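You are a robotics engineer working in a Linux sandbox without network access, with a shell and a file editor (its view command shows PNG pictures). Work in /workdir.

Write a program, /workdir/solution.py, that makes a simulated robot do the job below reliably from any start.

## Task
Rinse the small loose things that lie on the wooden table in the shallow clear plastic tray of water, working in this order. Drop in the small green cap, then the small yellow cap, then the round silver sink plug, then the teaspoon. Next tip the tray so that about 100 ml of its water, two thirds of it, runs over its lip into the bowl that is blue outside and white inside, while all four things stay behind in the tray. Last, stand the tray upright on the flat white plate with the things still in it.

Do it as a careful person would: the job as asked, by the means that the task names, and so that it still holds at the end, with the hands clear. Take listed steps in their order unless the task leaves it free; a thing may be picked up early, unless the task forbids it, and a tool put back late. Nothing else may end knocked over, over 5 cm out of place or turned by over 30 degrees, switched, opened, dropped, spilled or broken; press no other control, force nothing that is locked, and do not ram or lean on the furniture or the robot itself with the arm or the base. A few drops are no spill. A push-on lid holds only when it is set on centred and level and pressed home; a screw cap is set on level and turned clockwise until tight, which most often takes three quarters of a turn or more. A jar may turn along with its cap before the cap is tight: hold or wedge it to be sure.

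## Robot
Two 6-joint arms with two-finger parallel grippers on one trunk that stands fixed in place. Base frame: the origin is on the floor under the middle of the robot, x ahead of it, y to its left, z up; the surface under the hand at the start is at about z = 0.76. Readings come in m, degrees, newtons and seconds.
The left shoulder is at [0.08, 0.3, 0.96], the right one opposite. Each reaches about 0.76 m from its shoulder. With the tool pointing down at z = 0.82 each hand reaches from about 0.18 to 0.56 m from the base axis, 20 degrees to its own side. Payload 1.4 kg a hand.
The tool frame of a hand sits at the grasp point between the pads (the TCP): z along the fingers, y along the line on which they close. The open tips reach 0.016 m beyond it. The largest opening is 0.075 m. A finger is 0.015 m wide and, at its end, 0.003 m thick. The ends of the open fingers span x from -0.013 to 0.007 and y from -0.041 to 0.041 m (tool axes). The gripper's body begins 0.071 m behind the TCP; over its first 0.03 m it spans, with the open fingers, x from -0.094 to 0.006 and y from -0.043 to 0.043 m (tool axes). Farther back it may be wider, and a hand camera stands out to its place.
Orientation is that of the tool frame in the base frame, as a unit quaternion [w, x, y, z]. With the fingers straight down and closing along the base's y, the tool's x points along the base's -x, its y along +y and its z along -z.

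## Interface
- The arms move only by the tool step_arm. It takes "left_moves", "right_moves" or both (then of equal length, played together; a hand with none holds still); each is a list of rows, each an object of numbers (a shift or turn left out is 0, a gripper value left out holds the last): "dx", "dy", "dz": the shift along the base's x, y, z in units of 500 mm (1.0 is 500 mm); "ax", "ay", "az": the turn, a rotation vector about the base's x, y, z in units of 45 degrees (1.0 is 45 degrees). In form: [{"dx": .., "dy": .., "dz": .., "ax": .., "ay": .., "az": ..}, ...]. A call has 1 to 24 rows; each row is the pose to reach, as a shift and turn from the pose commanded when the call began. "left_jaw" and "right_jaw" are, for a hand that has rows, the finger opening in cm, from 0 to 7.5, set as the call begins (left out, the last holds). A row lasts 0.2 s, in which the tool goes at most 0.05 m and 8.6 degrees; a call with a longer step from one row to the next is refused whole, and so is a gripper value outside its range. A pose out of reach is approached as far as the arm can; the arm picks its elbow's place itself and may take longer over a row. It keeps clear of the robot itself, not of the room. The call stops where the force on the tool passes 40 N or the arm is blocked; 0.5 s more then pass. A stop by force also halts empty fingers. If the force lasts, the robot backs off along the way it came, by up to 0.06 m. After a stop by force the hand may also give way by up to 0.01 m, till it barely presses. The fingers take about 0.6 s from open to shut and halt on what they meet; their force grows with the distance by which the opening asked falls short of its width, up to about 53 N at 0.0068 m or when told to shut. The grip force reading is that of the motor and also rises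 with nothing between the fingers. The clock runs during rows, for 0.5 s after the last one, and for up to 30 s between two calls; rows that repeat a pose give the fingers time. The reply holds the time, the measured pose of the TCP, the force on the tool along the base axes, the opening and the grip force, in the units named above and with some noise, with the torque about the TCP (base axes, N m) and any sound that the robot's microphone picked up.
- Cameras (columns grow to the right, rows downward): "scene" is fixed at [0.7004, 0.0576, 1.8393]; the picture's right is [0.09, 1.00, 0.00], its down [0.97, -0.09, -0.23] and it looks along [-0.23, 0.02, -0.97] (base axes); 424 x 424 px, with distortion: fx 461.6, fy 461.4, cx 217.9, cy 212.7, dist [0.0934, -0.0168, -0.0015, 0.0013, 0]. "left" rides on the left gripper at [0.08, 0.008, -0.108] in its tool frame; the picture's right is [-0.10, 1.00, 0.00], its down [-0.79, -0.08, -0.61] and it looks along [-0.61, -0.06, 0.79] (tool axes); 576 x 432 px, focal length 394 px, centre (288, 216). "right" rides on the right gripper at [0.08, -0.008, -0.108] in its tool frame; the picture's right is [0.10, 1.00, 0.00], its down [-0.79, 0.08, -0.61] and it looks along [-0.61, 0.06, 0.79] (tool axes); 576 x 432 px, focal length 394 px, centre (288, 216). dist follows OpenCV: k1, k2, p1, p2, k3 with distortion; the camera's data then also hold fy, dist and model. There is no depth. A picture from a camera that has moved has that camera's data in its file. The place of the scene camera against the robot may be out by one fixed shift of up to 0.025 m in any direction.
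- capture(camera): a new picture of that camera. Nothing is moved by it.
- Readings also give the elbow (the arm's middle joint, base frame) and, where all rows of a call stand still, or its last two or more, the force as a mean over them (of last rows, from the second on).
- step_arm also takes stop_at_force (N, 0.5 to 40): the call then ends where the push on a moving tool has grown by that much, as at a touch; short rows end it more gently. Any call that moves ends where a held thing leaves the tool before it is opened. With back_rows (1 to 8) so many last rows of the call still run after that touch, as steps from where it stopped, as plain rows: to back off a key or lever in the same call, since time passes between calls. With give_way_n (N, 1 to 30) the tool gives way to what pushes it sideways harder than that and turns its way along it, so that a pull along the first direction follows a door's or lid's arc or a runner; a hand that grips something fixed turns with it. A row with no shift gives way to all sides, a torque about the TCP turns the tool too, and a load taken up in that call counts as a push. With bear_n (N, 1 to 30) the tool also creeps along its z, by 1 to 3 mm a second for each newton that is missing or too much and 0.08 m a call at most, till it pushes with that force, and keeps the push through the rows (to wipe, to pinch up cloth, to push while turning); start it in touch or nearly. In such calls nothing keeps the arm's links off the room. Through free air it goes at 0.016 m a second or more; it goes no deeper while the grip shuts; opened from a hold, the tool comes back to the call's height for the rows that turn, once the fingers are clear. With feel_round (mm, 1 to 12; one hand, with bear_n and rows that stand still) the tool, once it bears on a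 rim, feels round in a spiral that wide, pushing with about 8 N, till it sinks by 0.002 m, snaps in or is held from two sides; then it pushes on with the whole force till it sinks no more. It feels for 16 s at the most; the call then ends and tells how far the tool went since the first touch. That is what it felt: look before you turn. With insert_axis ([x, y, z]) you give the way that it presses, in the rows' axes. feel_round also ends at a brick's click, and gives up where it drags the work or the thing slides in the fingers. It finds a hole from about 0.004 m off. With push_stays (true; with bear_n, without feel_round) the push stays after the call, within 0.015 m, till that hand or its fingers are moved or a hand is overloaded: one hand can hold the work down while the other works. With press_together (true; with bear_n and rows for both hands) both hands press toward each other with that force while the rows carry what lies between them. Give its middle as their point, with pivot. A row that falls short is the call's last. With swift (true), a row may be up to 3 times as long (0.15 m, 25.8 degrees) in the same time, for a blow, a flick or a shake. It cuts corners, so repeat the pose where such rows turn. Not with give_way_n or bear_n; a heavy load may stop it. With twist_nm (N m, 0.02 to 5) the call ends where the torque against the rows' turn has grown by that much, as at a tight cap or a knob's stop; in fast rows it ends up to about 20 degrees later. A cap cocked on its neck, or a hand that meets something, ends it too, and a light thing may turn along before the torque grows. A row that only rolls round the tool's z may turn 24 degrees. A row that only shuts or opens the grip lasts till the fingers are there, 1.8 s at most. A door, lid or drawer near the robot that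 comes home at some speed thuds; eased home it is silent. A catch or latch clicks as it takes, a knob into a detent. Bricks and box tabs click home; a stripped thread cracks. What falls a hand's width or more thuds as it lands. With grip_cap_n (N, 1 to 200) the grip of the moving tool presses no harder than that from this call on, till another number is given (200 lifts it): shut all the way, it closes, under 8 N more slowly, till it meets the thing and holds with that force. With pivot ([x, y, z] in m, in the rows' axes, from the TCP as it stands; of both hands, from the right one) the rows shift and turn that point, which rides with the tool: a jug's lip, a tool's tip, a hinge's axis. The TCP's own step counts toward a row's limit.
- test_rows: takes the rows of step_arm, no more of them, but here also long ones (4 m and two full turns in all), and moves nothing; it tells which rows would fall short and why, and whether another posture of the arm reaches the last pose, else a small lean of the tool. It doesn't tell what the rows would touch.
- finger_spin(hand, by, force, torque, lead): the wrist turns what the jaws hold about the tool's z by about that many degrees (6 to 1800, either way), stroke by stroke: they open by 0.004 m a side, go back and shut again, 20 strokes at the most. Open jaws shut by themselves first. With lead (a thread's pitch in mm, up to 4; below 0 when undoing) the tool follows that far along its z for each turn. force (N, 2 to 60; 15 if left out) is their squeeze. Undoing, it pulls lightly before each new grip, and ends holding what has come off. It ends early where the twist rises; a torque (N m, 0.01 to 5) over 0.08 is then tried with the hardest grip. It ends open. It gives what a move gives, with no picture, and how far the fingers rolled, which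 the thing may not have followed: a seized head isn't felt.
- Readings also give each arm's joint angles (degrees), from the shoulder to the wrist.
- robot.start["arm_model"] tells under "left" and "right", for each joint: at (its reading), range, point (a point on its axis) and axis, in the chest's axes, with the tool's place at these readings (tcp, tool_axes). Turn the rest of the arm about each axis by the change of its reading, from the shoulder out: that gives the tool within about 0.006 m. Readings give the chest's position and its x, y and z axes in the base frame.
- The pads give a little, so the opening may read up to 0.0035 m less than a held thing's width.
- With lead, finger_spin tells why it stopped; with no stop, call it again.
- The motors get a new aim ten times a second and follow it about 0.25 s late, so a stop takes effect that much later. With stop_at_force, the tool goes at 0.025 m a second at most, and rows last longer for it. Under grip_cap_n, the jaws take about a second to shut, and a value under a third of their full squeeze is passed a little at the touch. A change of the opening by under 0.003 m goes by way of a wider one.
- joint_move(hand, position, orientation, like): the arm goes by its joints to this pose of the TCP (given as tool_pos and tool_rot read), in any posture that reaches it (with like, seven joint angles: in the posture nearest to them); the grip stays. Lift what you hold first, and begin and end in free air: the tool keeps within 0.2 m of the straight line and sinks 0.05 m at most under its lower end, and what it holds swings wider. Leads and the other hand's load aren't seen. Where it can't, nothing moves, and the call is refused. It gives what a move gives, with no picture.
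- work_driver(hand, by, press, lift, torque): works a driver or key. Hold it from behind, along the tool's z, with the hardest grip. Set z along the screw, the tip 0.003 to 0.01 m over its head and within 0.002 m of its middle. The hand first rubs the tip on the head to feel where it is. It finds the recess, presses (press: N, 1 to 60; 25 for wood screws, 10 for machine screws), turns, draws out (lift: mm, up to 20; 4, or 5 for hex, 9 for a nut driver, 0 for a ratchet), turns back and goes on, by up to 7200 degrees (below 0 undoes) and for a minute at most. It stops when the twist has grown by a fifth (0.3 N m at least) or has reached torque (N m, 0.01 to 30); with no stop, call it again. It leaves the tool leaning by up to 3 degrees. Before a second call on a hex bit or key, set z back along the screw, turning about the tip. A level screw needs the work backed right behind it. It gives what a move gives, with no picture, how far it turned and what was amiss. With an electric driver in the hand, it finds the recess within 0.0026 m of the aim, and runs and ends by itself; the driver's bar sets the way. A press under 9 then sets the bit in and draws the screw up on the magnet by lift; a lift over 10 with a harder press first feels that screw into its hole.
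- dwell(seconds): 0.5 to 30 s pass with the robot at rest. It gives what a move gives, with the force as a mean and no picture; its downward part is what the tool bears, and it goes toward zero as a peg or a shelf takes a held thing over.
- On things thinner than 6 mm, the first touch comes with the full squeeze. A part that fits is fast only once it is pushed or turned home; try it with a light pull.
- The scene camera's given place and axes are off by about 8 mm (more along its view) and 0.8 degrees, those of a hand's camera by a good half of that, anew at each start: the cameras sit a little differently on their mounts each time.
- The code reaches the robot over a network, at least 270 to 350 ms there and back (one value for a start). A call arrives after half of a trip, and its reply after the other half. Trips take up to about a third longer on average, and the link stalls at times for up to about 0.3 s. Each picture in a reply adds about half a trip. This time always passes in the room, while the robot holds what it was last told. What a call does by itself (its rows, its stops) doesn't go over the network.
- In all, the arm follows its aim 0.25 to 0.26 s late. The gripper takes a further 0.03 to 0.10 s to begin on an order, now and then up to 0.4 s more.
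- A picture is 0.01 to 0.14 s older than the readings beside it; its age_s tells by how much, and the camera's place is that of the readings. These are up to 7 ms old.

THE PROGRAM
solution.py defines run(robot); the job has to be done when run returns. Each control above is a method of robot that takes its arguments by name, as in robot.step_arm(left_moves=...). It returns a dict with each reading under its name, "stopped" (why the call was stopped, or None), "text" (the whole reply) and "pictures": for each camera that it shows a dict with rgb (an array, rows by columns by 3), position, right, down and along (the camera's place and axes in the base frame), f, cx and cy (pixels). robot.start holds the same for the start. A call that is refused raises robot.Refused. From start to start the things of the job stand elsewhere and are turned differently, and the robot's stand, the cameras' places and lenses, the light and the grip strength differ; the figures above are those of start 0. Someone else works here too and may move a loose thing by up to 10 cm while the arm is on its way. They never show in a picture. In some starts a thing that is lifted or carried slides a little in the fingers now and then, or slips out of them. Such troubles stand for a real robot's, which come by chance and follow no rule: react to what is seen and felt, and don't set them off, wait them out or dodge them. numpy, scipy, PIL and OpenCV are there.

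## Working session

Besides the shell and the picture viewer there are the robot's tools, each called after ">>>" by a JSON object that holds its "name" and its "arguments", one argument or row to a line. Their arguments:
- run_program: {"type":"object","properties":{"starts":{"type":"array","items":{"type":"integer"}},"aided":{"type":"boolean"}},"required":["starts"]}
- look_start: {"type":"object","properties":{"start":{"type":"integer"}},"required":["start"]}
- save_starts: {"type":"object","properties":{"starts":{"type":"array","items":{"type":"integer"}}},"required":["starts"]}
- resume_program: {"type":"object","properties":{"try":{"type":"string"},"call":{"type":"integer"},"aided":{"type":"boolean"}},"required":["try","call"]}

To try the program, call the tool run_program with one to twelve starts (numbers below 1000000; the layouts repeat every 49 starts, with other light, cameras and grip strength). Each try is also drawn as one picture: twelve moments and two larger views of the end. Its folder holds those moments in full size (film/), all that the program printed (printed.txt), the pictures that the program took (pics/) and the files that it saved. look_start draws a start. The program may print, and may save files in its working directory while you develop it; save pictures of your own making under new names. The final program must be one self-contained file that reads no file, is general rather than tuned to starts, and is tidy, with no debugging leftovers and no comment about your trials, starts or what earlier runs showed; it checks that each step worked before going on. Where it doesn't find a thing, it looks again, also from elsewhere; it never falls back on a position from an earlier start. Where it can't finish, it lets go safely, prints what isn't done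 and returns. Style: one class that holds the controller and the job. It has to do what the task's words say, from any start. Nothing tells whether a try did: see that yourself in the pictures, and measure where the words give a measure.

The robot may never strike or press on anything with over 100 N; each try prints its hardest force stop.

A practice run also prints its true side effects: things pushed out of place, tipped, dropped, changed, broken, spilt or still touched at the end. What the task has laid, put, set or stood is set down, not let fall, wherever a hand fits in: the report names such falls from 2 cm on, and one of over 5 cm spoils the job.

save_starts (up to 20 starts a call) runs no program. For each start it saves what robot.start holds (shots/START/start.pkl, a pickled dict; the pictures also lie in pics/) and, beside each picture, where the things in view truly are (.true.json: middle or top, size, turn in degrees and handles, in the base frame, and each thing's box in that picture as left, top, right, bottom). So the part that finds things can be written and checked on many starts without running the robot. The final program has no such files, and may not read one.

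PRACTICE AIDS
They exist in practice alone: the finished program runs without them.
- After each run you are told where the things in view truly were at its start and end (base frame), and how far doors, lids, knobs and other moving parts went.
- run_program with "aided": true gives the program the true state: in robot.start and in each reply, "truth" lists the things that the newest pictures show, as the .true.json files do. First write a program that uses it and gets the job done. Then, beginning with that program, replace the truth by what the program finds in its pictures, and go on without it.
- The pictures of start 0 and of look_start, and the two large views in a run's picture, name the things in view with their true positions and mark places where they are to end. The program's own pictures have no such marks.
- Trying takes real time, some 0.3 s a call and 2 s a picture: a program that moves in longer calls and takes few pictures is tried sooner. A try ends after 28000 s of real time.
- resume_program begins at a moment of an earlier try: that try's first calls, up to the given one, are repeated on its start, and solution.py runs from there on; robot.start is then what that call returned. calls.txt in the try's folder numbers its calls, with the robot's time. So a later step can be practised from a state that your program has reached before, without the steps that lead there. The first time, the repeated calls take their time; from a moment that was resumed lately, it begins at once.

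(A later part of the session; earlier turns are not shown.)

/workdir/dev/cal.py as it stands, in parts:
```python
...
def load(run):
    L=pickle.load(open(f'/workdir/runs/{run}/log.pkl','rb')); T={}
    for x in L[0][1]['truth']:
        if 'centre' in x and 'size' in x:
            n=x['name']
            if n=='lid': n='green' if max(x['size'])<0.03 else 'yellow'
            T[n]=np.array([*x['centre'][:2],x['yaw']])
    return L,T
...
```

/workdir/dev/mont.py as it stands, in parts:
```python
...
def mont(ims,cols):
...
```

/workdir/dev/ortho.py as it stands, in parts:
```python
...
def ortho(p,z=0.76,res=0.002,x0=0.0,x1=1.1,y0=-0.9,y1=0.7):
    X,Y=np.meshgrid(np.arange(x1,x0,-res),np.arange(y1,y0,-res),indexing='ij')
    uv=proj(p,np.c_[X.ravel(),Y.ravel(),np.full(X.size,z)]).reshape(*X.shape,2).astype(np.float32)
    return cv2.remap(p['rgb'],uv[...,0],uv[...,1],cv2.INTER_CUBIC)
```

```bash
cd /workdir; cat dev/cal.py; cat dev/cal2.py; cat dev/truth.py; cat dev/camerr.py; cat dev/ortho.py; cat dev/show.py; cat dev/exp6.py
```

```text
import sys; sys.path.insert(0,'/workdir/dev')
from base import *
from mont import mont
from scipy.optimize import least_squares
from scipy import ndimage as ndi
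def mount(h):
    s=1 if h=='right' else -1
    pos=np.array([0.0798,-0.0078*s,-0.108 if s>0 else -0.1065]); r=np.array([0.098*s,0.9952,0]); a=np.array([-0.6095,0.06*s,0.7903]); a/=np.linalg.norm(a); r-=a*(r@a); r/=np.linalg.norm(r)
    return pos,np.c_[r,np.cross(a,r),a]
def campose(c):
    R=np.c_[c['right'],c['down'],c['along']]; u,_,v=np.linalg.svd(R); return np.array(c['position']),u@v
def toolof(h,c):
    p,R=campose(c); mp,mR=mount(h); Rt=R@mR.T; return p-Rt@mp,Rt
def proj(p,R,X):
    q=(X-p)@R; return 394*q[:,:2]/np.maximum(q[:,2:],1e-3)+[287.5,215.5]
RINGS={'green':[(0.0135,0),(0.0135,0.009),(0.0125,0.011)],'yellow':[(0.016,0),(0.016,0.011),(0.015,0.013)],'plug':[(0.034,0.002),(0.034,0.003)],'cereal bowl':[(0.0735,0.068)],'side plate':[(0.0995,0.0195)]}
def pts(n,k=64):
    a=np.linspace(0,2*np.pi,k,endpoint=False)
    return np.vstack([np.c_[r*np.cos(a),r*np.sin(a),np.full(k,z)] for r,z in RINGS[n]])
def outline(p,R,X):
    uv=proj(p,R,X); i=cv2.convexHull(uv.astype(np.float32),returnPoints=False)[:,0]
    u=uv[i]; t=np.roll(u,-1,0)-np.roll(u,1,0); n=np.c_[t[:,1],-t[:,0]]; n/=np.linalg.norm(n,axis=1)[:,None]+1e-9
    if ((u-u.mean(0))*n).sum()<0: n=-n
    return X[i],u,n
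def feat(rgb,n):
    f=cv2.GaussianBlur(rgb.astype(np.float32),(0,0),0.8); r,g,b=f[...,0],f[...,1],f[...,2]
    if n=='green': return g-r
    if n=='yellow': return g-0.4*r-0.6*b
    if n=='plug': return (g+b)/2-r
    return g
def samp(F,P): return cv2.remap(F,P[...,0].astype(np.float32),P[...,1].astype(np.float32),cv2.INTER_LINEAR,borderMode=cv2.BORDER_CONSTANT)
def fitview(h,c,T,free,p,R,wide):
    F={n:feat(c['rgb'],n) for n in RINGS}
    for it,L in enumerate(([0] if wide else [])+[10,6,4,3,3]):
        XS,US,NS,ID=[],[],[],[]
        for n in RINGS:
            X=pts(n)+[*T[n][:2],0.76]
            if ((X-p)@R)[:,2].min()<0.05: continue
            X,u,nn=outline(p,R,X)
            if L==0:
                d=np.mgrid[-50:51:1.5,-50:51:1.5].reshape(2,-1).T; P=u[None]+d[:,None]
                e=np.clip(samp(F[n],P-nn*2)-samp(F[n],P+nn*2),-30,30)*(samp(free,P)>0.99); k=e.sum(1).argmax()
                if e[k].mean()<10: continue
                m=e[k]>15; XS.append(X[m]);US.append(P[k][m]);NS.append(nn[m]);ID+=[n]*m.sum(); continue
            s=np.arange(-L,L+.01,0.25); P=u[:,None]+nn[:,None]*s[None,:,None]
            e=samp(F[n],P-nn[:,None])-samp(F[n],P+nn[:,None]); k=e.argmax(1)
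            m=(samp(free,P).min(1)>0.99)&(e.max(1)>12)&(k>0)&(k<len(s)-1)
            if m.sum()<12: continue
            XS.append(X[m]);US.append((u+nn*s[k][:,None])[m]);NS.append(nn[m]);ID+=[n]*m.sum()
        if not XS: return None
        X,U,N=map(np.vstack,(XS,US,NS))
        def res(x): return np.r_[((proj(p+x[:3]/1000,R@rv(x[3:]),X)-U)*N).sum(1),x[:3]/(0.5 if L==0 else 3),x[3:]/3]
        o=least_squares(res,np.zeros(6),loss='soft_l1' if L in(0,10) else 'cauchy',f_scale=2 if L in(0,10) else 0.7)
        p=p+o.x[:3]/1000; R=R@rv(o.x[3:])
    r=o.fun[:-6]
    return dict(p=p,R=R,X=X,U=U,N=N,ID=np.array(ID),rms=np.median(abs(r)),good=abs(r)<1.2)
def load(run):
    L=pickle.load(open(f'/workdir/runs/{run}/log.pkl','rb')); T={}
    for x in L[0][1]['truth']:
        if 'centre' in x and 'size' in x:
            n=x['name']
            if n=='lid': n='green' if max(x['size'])<0.03 else 'yellow'
            T[n]=np.array([*x['centre'][:2],x['yaw']])
    return L,T
if __name__=='__main__':
  out={}
  for run in ['004_start0','004_start6','004_start17','004_start30']:
    L,T=load(run)
    for h in('right','left'):
        cs=[r['pictures'][h] for t,r,_ in L[1:] if h in r['pictures']]
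        dark=np.array([cv2.GaussianBlur(c['rgb'].max(2),(0,0),2) for c in cs]); occ=ndi.binary_opening(np.percentile(dark,60,axis=0)<62,iterations=2)
        free=(~ndi.binary_dilation(occ,iterations=7)).astype(np.float32); free[350:]=0
        dR=np.eye(3); V=[]
        for c in cs:
            p0,R0=campose(c); v=fitview(h,c,T,free,p0,R0,True)
            if v is None: continue
            v['c']=c; tp,tR=toolof(h,c); v['q']=ik(h,tp,tR); mp,mR=mount(h); Rt=v['R']@mR.T; pt=v['p']-Rt@mp
            v['n']=len(set(v['ID'][v['good']]))
            if run.endswith('17'): print(h,np.round(v['q']),'n',v['n'],'rms %.2f'%v['rms'],'dTCP',np.round((pt-tp)*1000),'dRot(tool)',np.round(lg(tR.T@Rt),1))
            if v['rms']<0.6 and v['n']>=3: V.append(v)
        out[run,h]=V; print(run,h,len(V))
  pickle.dump(out,open('/workdir/dev/cal.pkl','wb'))
from cal import *
np.set_printoptions(linewidth=200,suppress=True)
D=pickle.load(open('/workdir/dev/cal.pkl','rb'))
keys=list(D); runs=sorted({k[0] for k in keys}); names=list(RINGS); TT={r:load(r)[1] for r in runs}
def grav(h,q):
    R=rz(q[0]); p=SH[h]+R@[0.02,0,0]; J=[(p,np.array([0,0,1.])),(p,R[:,1])]; M=[]
    R=R@ry(q[1]); M.append((1,1.47,p+R@[0,0,0.13])); p=p+R@[0,0,0.264]; J.append((p,R[:,1]))
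    R=R@ry(q[2]); M.append((2,0.98,p+R@[-0.054,0,0.12])); p=p+R@[-0.06,0,0.245]; J.append((p,R[:,1]))
    R=R@ry(q[3]); M.append((3,0.47,p+R@[0,0,0.054])); p=p+R@[0,0,0.074]; J.append((p,R[:,0]))
    R=R@rx(q[4])@rz(q[5]); J.append((p,R[:,2])); M.append((4,0.4,p+R@[0,0,0.01])); M.append((5,0.55,p+R@[0.005,0,0.085]))
    return np.array([sum(np.cross(c-J[i][0],[0,0,-9.81*m])@J[i][1] for k,m,c in M if k>=i) for i in range(6)])
for k in keys:
    for v in D[k]:
        v['tau']=grav(k[1],v['q']); m=v['good']|True
        v['oi']=np.array([names.index(n) for n in v['ID']]); c=np.array([[*TT[k[0]][n][:2],0] for n in v['ID']]); d=(v['X']-c)*[1,1,0]; v['rad']=d/np.linalg.norm(d,axis=1)[:,None]
def model(h,v,a,g):
    q=v['q']+a[:6]+g[:6]*v['tau']+g[6:12]*np.tanh(v['tau']/0.1)
    p,R=fk(h,q); p=SH[h]+rv([a[15],a[16],0])@(p-SH[h])+a[12:15]/1000; R=rv([a[15],a[16],0])@R
    mp,mR=mount(h); return p+R@(mp+a[6:9]/1000),R@rv(a[9:12])@mR
def fit(sig,gs):
  def res(x,split=False):
    g=x[:12]; sh=x[12:22].reshape(5,2)/1000; ob=x[22:62].reshape(4,5,2)/1000; A=x[62:].reshape(8,17); out=[]
    for k,a in zip(keys,A):
        for v in D[k]:
            p,R=model(k[1],v,a,g); X=v['X']+v['rad']*sh[v['oi'],:1]+np.c_[ob[runs.index(k[0])][v['oi']],sh[v['oi'],1]]; v['X2']=X; v['m']=(p,R)
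            out.append(((proj(p,R,X)-v['U'])*v['N']).sum(1)*0.3)
    if split: return out
    return np.concatenate(out+[g/gs,x[12:22]/1,x[22:62]/0.4,(A/sig).ravel()])
  x=np.zeros(62+8*17)
  for it in range(4):
    r=res(x); J=np.array([(res(x+e*1e-3)-r)/1e-3 for e in np.eye(len(x))]).T; w=1/(1+(r/0.5)**2) if it else np.ones(len(r)); w[-len(x):]=1
    x-=np.linalg.solve(J.T@(J*w[:,None]),J.T@(r*w))
  print('median px',np.median(abs(np.concatenate(res(x,True))))/0.3,'g',np.round(x[:12],2)); print('shape',dict(zip(names,np.round(x[12:22].reshape(5,2),1).tolist())))
  for k,a in zip(keys,x[62:].reshape(8,17)): print(k[0][4:],k[1][0],np.round(a[:6],1),np.round(a[6:9],1),np.round(a[9:12],1),np.round(a[12:],1))
  E=[]
  for k in keys:
    for v in D[k]:
        p,R=v['m']; mp,mR=mount(k[1])
        o=least_squares(lambda y:np.r_[((proj(p+y[:3]/1000,R@rv(y[3:]),v['X2'])-v['U'])*v['N']).sum(1),y[:3]/2,y[3:]/1],np.zeros(6),loss='cauchy',f_scale=0.7)
        E.append([*(o.x[:3]-1000*(R@rv(o.x[3:])-R)@mR.T@mp),*(mR@o.x[3:]),np.median(abs(o.fun))])
  print('per view TCP mm / tool deg / px',np.round(np.sqrt(np.mean(np.square(E),0)),2))
fit(np.r_[[3]*6,[4]*3,[0.6]*3,[1e-3]*5],np.full(12,1e-3))
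fit(np.r_[[3]*6,[4]*3,[0.6]*3,[1e-3]*5],np.r_[1e-3,1,1,1,1,1,1e-3,.3,.3,.3,.3,.3])
fit(np.r_[[3]*6,[6]*3,[2]*3,[8]*3,1,1],np.r_[1e-3,1,1,1,1,1,1e-3,.3,.3,.3,.3,.3])
import json,pickle,glob
def truth(s):
    out={}
    for c in ('scene','left','right'):
        for x in json.load(open(f'/workdir/shots/{s}/pics/000_{c}.true.json'))['things']:
            if 'centre' not in x or 'size' not in x: continue
            n=x['name']
            if n=='lid': n='green' if x['size'][0]<0.03 else ('yellow' if x['size'][0]<0.04 else 'lidX')
            if n=='carrot': n+=str(x['size'][0])
            out[n]=x
    return out
import sys; sys.path.insert(0,'dev')
from truth import *
import numpy as np, cv2
def proj(p,P):
    R=np.array([p['right'],p['down'],p['along']]); q=(np.atleast_2d(P)-p['position'])@R.T
    x=q[:,:2]/q[:,2:]
    if 'dist' in p:
        k1,k2,p1,p2,k3=p['dist']; r2=(x**2).sum(1); f=1+k1*r2+k2*r2**2+k3*r2**3
        x=np.c_[x[:,0]*f+2*p1*x[:,0]*x[:,1]+p2*(r2+2*x[:,0]**2),x[:,1]*f+p1*(r2+2*x[:,1]**2)+2*p2*x[:,0]*x[:,1]]
    return x*[p['f'],p.get('fy',p['f'])]+[p['cx'],p['cy']]
def back(p,uv,z):
    K=np.array([[p['f'],0,p['cx']],[0,p.get('fy',p['f']),p['cy']],[0,0,1]])
    x=cv2.undistortPoints(np.array([[uv]],float),K,p.get('dist',np.zeros(5)))[0,0]
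    d=x[0]*p['right']+x[1]*p['down']+p['along']
    return p['position']+d*(z-p['position'][2])/d[2]
if __name__=='__main__':
  for s in range(40):
    d=pickle.load(open(f'shots/{s}/start.pkl','rb'))
    out='%2d '%s
    for c in ('scene','right','left'):
        p=d['pictures'][c]; E=[]
        for x in json.load(open(f'shots/{s}/pics/000_{c}.true.json'))['things']:
            if x['name'] in('lid','plug') and 'box' in x:
                b=x['box']; E.append(back(p,((b[0]+b[2])/2,(b[1]+b[3])/2),x['centre'][2])[:2]-x['centre'][:2])
        out+=c+' '+' '.join('(%d,%d)'%tuple(e*1000) for e in E)+' | '
    p=d['pictures']['scene']
    print(out,p['model'],p['dist'][:2],d['pictures']['left']['f'],d['pictures']['right']['f'],'dist' in d['pictures']['left'], d['pictures']['left']['rgb'].shape)
import sys; sys.path.insert(0,'dev')
from camerr import *; from mont import mont
def ortho(p,z=0.76,res=0.002,x0=0.0,x1=1.1,y0=-0.9,y1=0.7):
    X,Y=np.meshgrid(np.arange(x1,x0,-res),np.arange(y1,y0,-res),indexing='ij')
    uv=proj(p,np.c_[X.ravel(),Y.ravel(),np.full(X.size,z)]).reshape(*X.shape,2).astype(np.float32)
    return cv2.remap(p['rgb'],uv[...,0],uv[...,1],cv2.INTER_CUBIC)
import sys,glob,os; sys.path.insert(0,'/workdir/dev')
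from mont import *
# show.py run cols scale pattern...
run=glob.glob('/workdir/runs/%s*'%sys.argv[1])[0]; cols=int(sys.argv[2]); sc=float(sys.argv[3]); ims=[]
for pat in sys.argv[4:]:
    fs=sorted(glob.glob(f'{run}/pics/{pat}.png')) or sorted(glob.glob(f'{run}/{pat}.png')) or sorted(glob.glob(f'{run}/{pat}.jpg'))
    for f in fs:
        im=cv2.imread(f)
        if im.shape[:2]==(432,576): im=im[::-1,::-1]
        im=cv2.resize(im,None,fx=sc,fy=sc,interpolation=cv2.INTER_AREA if sc<1 else cv2.INTER_CUBIC)
        cv2.putText(im,os.path.basename(f)[:-4],(5,15),0,0.5,(0,255,255),1); ims.append(im)
cv2.imwrite('/workdir/dev/m.png',mont(ims,cols)); print(len(ims))
def run(robot):
    b = B2(robot); h = 'left'; TIP = np.array([0.002, 0, 0.012]); up = np.array([0, 0, 1.]); ALL = ('food box', 'plug'); t0 = time.time()
    try:
        b.go('right', [0.42, -0.15, 0.92], aim(20, 25), jaw=0.075)
        b.go('right', [0.36, -0.18, 0.95], aim(55, 20))
        tray = np.array([0.534, 0.010, 0.76]); ty = -12
        bowl = np.array([0.476, 0.233])
        G = ry(-14)@aim(-90, 28); g = np.array([-0.072, 0.0, 0.038])
        S = [np.zeros(3), np.eye(3), False]
        def hold(p, R, **kw):
            pr, Rr = toread(h, p+R@g-R@G@TIP, R@G)
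            b.move(h, pr+S[0], S[1]@Rr, quiet=True, **kw); b.say(h, 'hold %d'%(time.time()-t0), pr, Rr)
            if S[2]: S[:2] = b.cmd[h][0]-b.pose(h)[0], b.cmd[h][1]@b.pose(h)[1].T
            b.tell(*ALL)
        R = rz(ty)
        hold(tray+0.07*up, R, jaw=0.028); b.cap(h)
        hold(tray, R, step=0.01, fix=2); b.cap(h)
        b.jaw(h, 0.012, n=3); b.jaw(h, 0.0, grip_cap_n=200); b.cap(h)
        S[2] = True; hold(tray+0.04*up, R, step=0.005); hold(tray+0.04*up, R, step=0.005, turn=1.5); b.cap(h)
        hold(tray+[0, 0, 0.095], R, step=0.01)
        yaw = 75; lip = np.array([0.081, 0, 0.061])
        def at(a, z):
            R = rz(yaw)@ry(a); return np.array([*bowl[:2], z])+rz(yaw)@[0.0, 0, 0]-R@lip, R
        hold(np.array([0.49, 0.08, 0.855]), rz(30), step=0.015, turn=4)
        hold(*at(0, 0.916), step=0.015, turn=4); b.cap(h)
        for a, z in ((15, 0.90), (30, 0.885), (40, 0.88), (48, 0.878), (54, 0.878)):
            hold(*at(a, z), step=0.01, turn=0.8 if a > 30 else 2, hold=8 if a > 30 else 1)
            if a > 29: b.cap(h); b.cap('right')
        b.cap('scene')
        hold(*at(30, 0.895), step=0.01, turn=2); hold(*at(0, 0.92), step=0.01, turn=3)
        hold(np.array([0.55, 0.1, 0.855]), rz(40), step=0.015, turn=4); b.cap('scene'); b.cap(h)
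    finally:
        b.save()
```

View /workdir/start0/pics/000_scene.png

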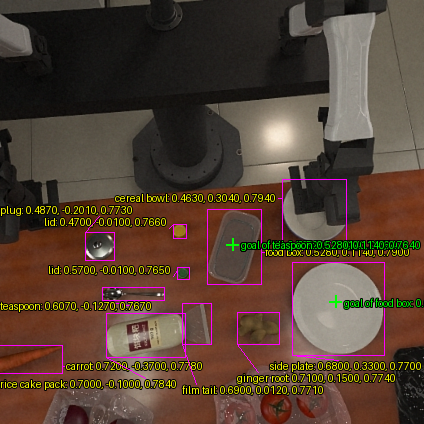

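```bash
cd /workdir; cat dev/mont.py; cat > /tmp/o.py <<'E'
import sys; sys.path.insert(0,'dev')
from ortho import *
ims=[]
for s in range(0,12):
    d=pickle.load(open(f'shots/{s}/start.pkl','rb'))
    im=ortho(d['pictures']['scene'],0.765,0.002,0.28,0.92,-0.5,0.55)[...,::-1].copy()
    cv2.putText(im,str(s),(5,15),0,0.5,(0,255,255),1); ims.append(im)
cv2.imwrite('dev/m.png',mont(ims,3))
E
python3 /tmp/o.py; ls runs/010_start6 runs/010_start6/pics; cat runs/010_start6/out.txt | head -80
```

```text
import sys,cv2,numpy as np,pickle
def mont(ims,cols):
    h=max(i.shape[0] for i in ims);w=max(i.shape[1] for i in ims)
    rows=(len(ims)+cols-1)//cols
    M=np.zeros((rows*h,cols*w,3),np.uint8)
    for k,i in enumerate(ims):
        if i.ndim==2: i=np.dstack([i]*3)
        M[k//cols*h:k//cols*h+i.shape[0],k%cols*w:k%cols*w+i.shape[1]]=i
    return M
runs/010_start6:
calls.txt
film
film.png
log.pkl
out.txt
pics
printed.txt
solution.py

runs/010_start6/pics:
063_left.json
063_left.png
068_left.json
068_left.png
072_left.json
072_left.png
076_left.json
076_left.png
081_left.json
081_left.png
085_left.json
085_left.png
086_right.json
086_right.png
090_left.json
090_left.png
091_right.json
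091_right.png
093_left.json
093_left.png
095_right.json
095_right.png
097_left.json
097_left.png
098_right.json
098_right.png
099_scene.json
099_scene.png
104_scene.json
104_scene.png
105_left.json
105_left.png
move r t=92.2 at [ 0.4233 -0.1495  0.9257] err [3.6 1.8 8.3] [ 0.5 -0.4 -0.5] F [3.8, 1.2, 0.5] T [0.0, -0.03, -0.07] open 0.075 0.1
move r t=94.6 at [ 0.3602 -0.1805  0.9577] err [1.1 1.5 9.2] [ 0.6  0.3 -0.5] F [1.0, 1.2, -1.3] T [-0.02, -0.02, -0.03] open 0.075 0.1
hold 8 l t=96.9 at [0.4647 0.0323 0.8633] err [ 0.4  0.5 -7. ] [ 0.7  0.7 -0.1] F [5.8, -2.1, -0.9] T [0.02, -0.03, 0.06] open 0.0283 0.0
       food box {'centre': [0.534, 0.01, 0.79], 'yaw': -12.0, 'tilt': 0, 'foot_top_z': [0.76, 0.821]}
       plug {'centre': [0.51, 0.014, 0.786], 'yaw': -44.0, 'tilt': 16, 'foot_top_z': [0.76, 0.812], 'handles': [[0.507, 0.014, 0.795]]}
hold 18 l t=102.6 at [0.4631 0.0313 0.7979] err [-1.1  0.  -1.9] [-0.1  0.2 -0.3] F [1.9, -0.9, 0.8] T [0.05, -0.03, -0.01] open 0.0283 0.0
       food box {'centre': [0.534, 0.01, 0.79], 'yaw': -12.0, 'tilt': 0, 'foot_top_z': [0.76, 0.821]}
       plug {'centre': [0.51, 0.014, 0.786], 'yaw': -44.0, 'tilt': 16, 'foot_top_z': [0.76, 0.812], 'handles': [[0.507, 0.014, 0.795]]}
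jaw l t=104.7 at [0.4633 0.0306 0.7972] err [ 3.4 -1.6  1.5] [-0.  -0.4 -0.9] F [0.3, -0.5, 0.0] T [0.03, -0.01, -0.03] open 0.0122 0.1
jaw l t=106.8 at [0.4628 0.0302 0.7971] err [ 2.9 -2.   1.4] [-0.2 -0.3 -0.6] F [-0.1, 0.0, 0.7] T [0.12, 0.04, -0.06] open 0.0064 49.9
hold 46 l t=110.5 at [0.4481 0.0394 0.8135] err [-16.2   7.9 -26.6] [2.3 4.9 0. ] F [1.3, 0.3, -5.0] T [0.02, 0.19, -0.01] open 0.0062 50.5
       food box {'centre': [0.518, 0.021, 0.802], 'yaw': -11.0, 'tilt': 3, 'foot_top_z': [0.767, 0.836]}
       plug {'centre': [0.493, 0.025, 0.798], 'yaw': -42.0, 'tilt': 14, 'foot_top_z': [0.773, 0.823], 'handles': [[0.491, 0.025, 0.807]]}
hold 56 l t=113.2 at [0.4635 0.0325 0.8378] err [-0.8  1.  -2.3] [0.5 0.6 0.1] F [-0.6, 0.3, -5.3] T [0.02, 0.19, 0.0] open 0.0062 50.3
       food box {'centre': [0.534, 0.014, 0.832], 'yaw': -11.0, 'tilt': 2, 'foot_top_z': [0.798, 0.866]}
       plug {'centre': [0.51, 0.018, 0.827], 'yaw': -42.0, 'tilt': 18, 'foot_top_z': [0.799, 0.855], 'handles': [[0.507, 0.018, 0.836]]}
hold 68 l t=116.1 at [0.469  0.03   0.8966] err [ 4.7 -2.   1.2] [-0.2 -0.6 -0.2] F [4.2, -2.9, -3.7] T [0.03, 0.23, -0.01] open 0.0062 49.5
       food box {'centre': [0.539, 0.011, 0.893], 'yaw': -11.0, 'tilt': 4, 'foot_top_z': [0.858, 0.929]}
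       plug {'centre': [0.515, 0.015, 0.887], 'yaw': -43.0, 'tilt': 20, 'foot_top_z': [0.859, 0.916], 'handles': [[0.512, 0.015, 0.896]]}
hold 83 l t=119.8 at [0.4289 0.0459 0.901 ] err [ 1.8 -3.5  5.6] [-1.2 -0.2 -0.8] F [0.1, 1.5, -3.9] T [-0.13, 0.16, -0.08] open 0.0062 50.0
       food box {'centre': [0.492, 0.077, 0.898], 'yaw': 30.0, 'tilt': 3, 'foot_top_z': [0.863, 0.934]}
       plug {'centre': [0.471, 0.064, 0.893], 'yaw': -1.0, 'tilt': 19, 'foot_top_z': [0.865, 0.921], 'handles': [[0.469, 0.062, 0.901]]}
hold 98 l t=123.6 at [0.4364 0.0795 0.9077] err [ 1.3 -7.9 10.9] [-2.4 -2.2 -0.4] F [-2.6, 2.0, -2.3] T [-0.22, 0.06, -0.06] open 0.0062 49.9
       food box {'centre': [0.454, 0.144, 0.902], 'yaw': 76.0, 'tilt': 3, 'foot_top_z': [0.867, 0.937]}
       plug {'centre': [0.449, 0.12, 0.897], 'yaw': 44.0, 'tilt': 17, 'foot_top_z': [0.871, 0.924], 'handles': [[0.448, 0.117, 0.906]]}
hold 111 l t=126.9 at [0.4385 0.0906 0.9139] err [ 3.2  1.4 -6.8] [1.2 0.1 0.7] F [3.9, -2.3, -2.3] T [-0.21, 0.03, 0.02] open 0.0062 49.9
       food box {'centre': [0.454, 0.153, 0.893], 'yaw': 77.0, 'tilt': 11, 'foot_top_z': [0.848, 0.938]}
       plug {'centre': [0.449, 0.128, 0.894], 'yaw': 46.0, 'tilt': 7, 'foot_top_z': [0.875, 0.912], 'handles': [[0.45, 0.128, 0.903]]}
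hold 143 l t=130.0 at [0.4388 0.1028 0.9437] err [ 0.1  2.4 -0.4] [0.6 0.4 0.4] F [4.2, -2.0, -2.7] T [-0.14, 0.04, 0.03] open 0.0062 49.8
       food box {'centre': [0.453, 0.158, 0.906], 'yaw': 77.0, 'tilt': 26, 'foot_top_z': [0.842, 0.969]}
       plug {'centre': [0.45, 0.143, 0.909], 'yaw': 45.0, 'tilt': 11, 'foot_top_z': [0.888, 0.929], 'handles': [[0.451, 0.144, 0.918]]}
hold 264 l t=137.6 at [0.4415 0.1143 0.9633] err [-1.1  1.4  0.8] [-0.1  0.2 -0. ] F [2.3, -0.3, -2.7] T [-0.16, 0.07, -0.03] open 0.0062 49.6
       food box {'centre': [0.454, 0.163, 0.915], 'yaw': 77.0, 'tilt': 36, 'foot_top_z': [0.841, 0.988]}
       plug {'centre': [0.454, 0.158, 0.914], 'yaw': 43.0, 'tilt': 21, 'foot_top_z': [0.886, 0.942], 'handles': [[0.455, 0.16, 0.922]]}
hold 349 l t=143.5 at [0.4479 0.1258 0.979 ] err [1.2 0.2 1.5] [ 0.2 -0.6  0.2] F [-2.6, 0.2, -3.5] T [-0.07, 0.02, 0.07] open 0.0062 50.0
       food box {'centre': [0.459, 0.168, 0.924], 'yaw': 76.0, 'tilt': 44, 'foot_top_z': [0.846, 1.002]}
       plug {'centre': [0.459, 0.163, 0.923], 'yaw': 41.0, 'tilt': 28, 'foot_top_z': [0.89, 0.956], 'handles': [[0.46, 0.167, 0.931]]}
hold 408 l t=148.9 at [0.4516 0.136  0.9945] err [ 1.3 -0.5  5.5] [ 0.1 -1.3 -0.1] F [-2.5, -1.5, -3.1] T [-0.05, 0.07, 0.05] open 0.006 50.5
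       food box {'centre': [0.461, 0.173, 0.935], 'yaw': 76.0, 'tilt': 49, 'foot_top_z': [0.854, 1.017]}
       plug {'centre': [0.467, 0.197, 0.907], 'yaw': 13.0, 'tilt': 51, 'foot_top_z': [0.862, 0.953], 'handles': [[0.468, 0.204, 0.913]]}
hold 462 l t=154.3 at [0.4381 0.1005 0.9576] err [-0.5  0.   3.5] [-1.1  0.2 -0.4] F [-4.6, 2.0, -2.9] T [-0.11, 0.07, -0.02] open 0.006 49.9
       food box {'centre': [0.454, 0.157, 0.919], 'yaw': 76.0, 'tilt': 27, 'foot_top_z': [0.855, 0.983]}
       plug {'centre': [0.462, 0.19, 0.902], 'yaw': 22.0, 'tilt': 28, 'foot_top_z': [0.868, 0.937], 'handles': [[0.463, 0.194, 0.91]]}
hold 493 l t=158.0 at [0.4346 0.0859 0.9002] err [-0.5 -1.6 -0.7] [-0.8  0.5 -0.1] F [-4.9, 4.2, -2.7] T [-0.22, 0.07, -0.05] open 0.006 49.5
       food box {'centre': [0.453, 0.153, 0.896], 'yaw': 76.0, 'tilt': 3, 'foot_top_z': [0.861, 0.931]}
       plug {'centre': [0.462, 0.189, 0.898], 'yaw': 26.0, 'tilt': 3, 'foot_top_z': [0.882, 0.914], 'handles': [[0.462, 0.189, 0.907]]}
hold 506 l t=161.2 at [0.4893 0.0581 0.8937] err [-3.9  0.2 -0.8] [1.  0.6 0.4] F [-4.4, 2.6, -2.1] T [-0.08, 0.08, 0.03] open 0.006 49.8
       food box {'centre': [0.544, 0.1, 0.892], 'yaw': 41.0, 'tilt': 4, 'foot_top_z': [0.855, 0.929]}
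       plug {'centre': [0.571, 0.125, 0.895], 'yaw': -9.0, 'tilt': 4, 'foot_top_z': [0.878, 0.911], 'handles': [[0.57, 0.124, 0.904]]}
```

View /workdir/dev/m.png

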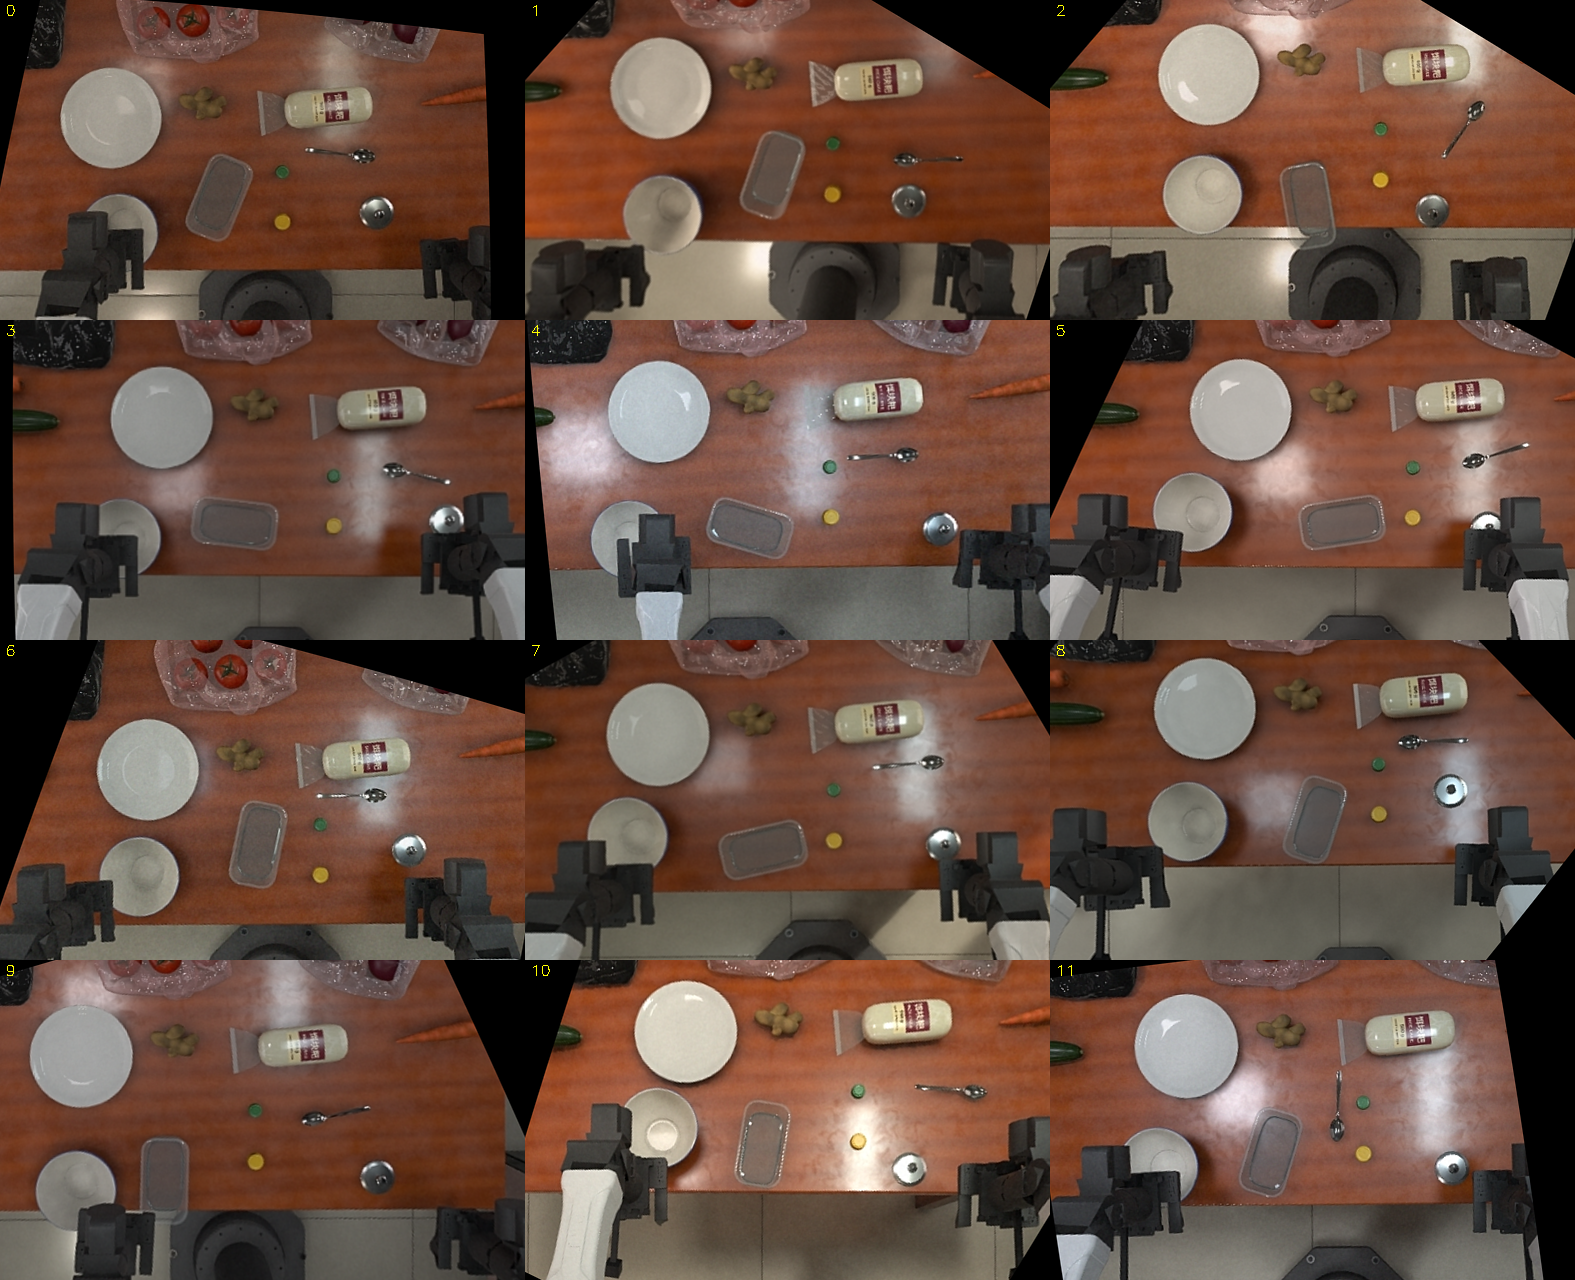

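```bash
cd /workdir; ls runs/007_start6/pics/*.png | xargs -n1 basename | tr '\n' ' '; python3 dev/show.py 007 4 0.7 '*_right'; cat dev/exp4.py; cat dev/exp2.py
```

```text
000_left.png 000_right.png 000_scene.png 004_scene.png 006_scene.png 022_left.png 037_left.png 053_left.png 073_left.png 077_left.png 079_scene.png 1
def run(robot):
    b = B2(robot); h = 'right'; TIP = (0.002, 0, 0.012); up = np.array([0, 0, 1.])
    try:
        T = {k: np.array(v['centre']) for k, v in b.truth.items()}
        b.go(h, (0.42, -0.2, 1.05), aim(15, 35))
        b.go(h, (0.56, -0.02, 1.28), aim(32, 90), jaw=0.03); b.cap('scene')
        b.go(h, (0.56, -0.02, 1.32), aim(32, 90, 90)); b.cap('scene')
        b.go(h, (0.42, -0.2, 1.05), aim(15, 35))
        b.go('left', [0.50, 0.17, 0.93], aim(-80, 15))
        for n, du, z, tilt, zd, t2 in (('green', 0.035, 0.768, 30, 0.788, 38), ('yellow', 0.005, 0.768, 30, 0.788, 35), ('plug', -0.03, 0.779, 32, 0.80, 32)):
            p = np.array([*T[n][:2], z]); R = aim(radial(h, p), tilt)
            b.go(h, p+0.1*up, R, TIP, jaw=0.055); b.go(h, p+0.03*up, R, TIP)
            b.go(h, p, R, TIP, step=0.01, fix=1)
            b.jaw(h, 0.0, grip_cap_n=20); b.tell(n)
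            b.go(h, p+0.1*up, R, TIP, step=0.02); b.tell(n)
            tray = np.array(b.truth['food box']['centre']); ty = b.truth['food box']['yaw']; u = rz(ty)[:, 0]
            p = np.array([*(tray+u*du)[:2], zd]); R = aim(ty+8, t2)
            b.go(h, p+0.06*up, R, TIP, fix=1); b.tell(n)
            b.go(h, p, R, TIP, step=0.01); b.cap('left'); b.tell(n, 'food box')
            b.jaw(h, b.last[h+'_opening']+0.008); b.tell(n)
            b.go(h, p+0.07*up, R, TIP, step=0.02); b.tell(n, 'food box')
        n = 'teaspoon'; sp = b.truth[n]
        p = np.array(sp['handles'][0]); p[2] = 0.771; p[1] -= 0.012
        R = ry(-20)@aim(90, 32)
        b.go(h, [0.54, -0.1, 0.88], aim(50, 33), TIP, jaw=0.03)
        b.go(h, p+0.05*up, R, TIP, fix=1)
        b.go(h, p, R, TIP, step=0.01, fix=2)
        b.jaw(h, 0.0, grip_cap_n=30); b.tell(n)
        b.go(h, p+0.06*up, R, TIP, step=0.02); b.tell(n)
        b.go(h, [0.54, -0.1, 0.88], aim(50, 33), TIP)
        tray = np.array(b.truth['food box']['centre']); ty = b.truth['food box']['yaw']
        p = np.array([*tray[:2], 0.808])+0.007*u; R = rz(ty)@rx(15)@aim(0, 35)
        b.go(h, p+0.05*up, R, TIP, fix=1); b.tell(n)
        b.go(h, p, R, TIP, step=0.01); b.cap('left'); b.tell(n, 'food box')
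        b.jaw(h, 0.02); b.tell(n)
        b.go(h, p+0.06*up, R, TIP, step=0.02); b.tell('green', 'yellow', 'plug', n, 'food box'); b.cap('left')
        b.go(h, [0.35, -0.25, 0.92], aim(0, 10), jaw=0.075); b.cap('scene')
    finally:
        b.save()
def run(robot):
    b = Base(robot)
    rng = np.random.default_rng(1)
    try:
        b.move('left', [0.30, 0.5, 0.98], aim(35, 10))
        b.move('right', [0.30, -0.5, 0.98], aim(-35, 10))
        b.cap('scene')
        T = {k: np.array(v['centre']) for k, v in b.truth.items()}
        for h in ('right', 'left'):
            n = 0
            while n < 16:
                p = np.array([rng.uniform(0.28, 0.6), rng.uniform(-0.35, 0.1) if h == 'right' else rng.uniform(-0.05, 0.4), rng.uniform(0.89, 1.02)])
                R = rz(radial(h, p))@rx(rng.uniform(-25, 25))@aim(0, rng.uniform(-15, 40), rng.uniform(-100, 100))
                if not ok(h, p, R): continue
                c = p+R@[0.08, 0, -0.108]; al = R@[-0.61, 0, 0.79]
                seen = 0
                for k in ('green', 'yellow', 'plug', 'cereal bowl', 'side plate', 'food box'):
                    d = R.T@(T[k]-c); z = d@[-0.61, 0, 0.79]; u = d[1]/z; v = d@[-0.79, 0, -0.61]/z
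                    if z > 0 and abs(u) < 0.6 and (-0.48 < v < -0.1 or (abs(u) < 0.2 and -0.48 < v < 0.3)): seen += 1
                if seen < 4: continue
                p0, R0 = b.cmd[h]; w = lg(R@R0.T)
                if not all(ok(h, p0+(p-p0)*f, rv(w*f)@R0) for f in np.linspace(0.1, 1, 10)): continue
                n += 1
                b.move(h, p, R)
                if n % 4 == 0:
                    b.note(robot.dwell(seconds=2)); b.say(h, '   dwell')
                b.cap(h)
            s = 1 if h == 'left' else -1
            b.move(h, [0.35, 0.3*s, 0.98], aim(0, 10))
            b.move(h, [0.30, 0.5*s, 0.98], aim(35*s, 10))
        b.cap('scene')
    finally:
        b.save()
```

View /workdir/dev/m.png

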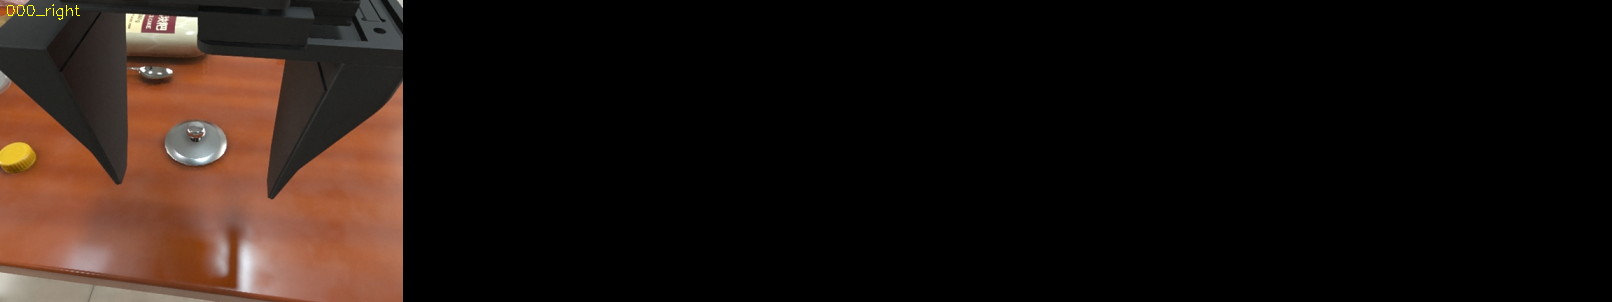

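```bash
cd /workdir; python3 dev/show.py 010 4 0.75 '*'
```

```text
16
```

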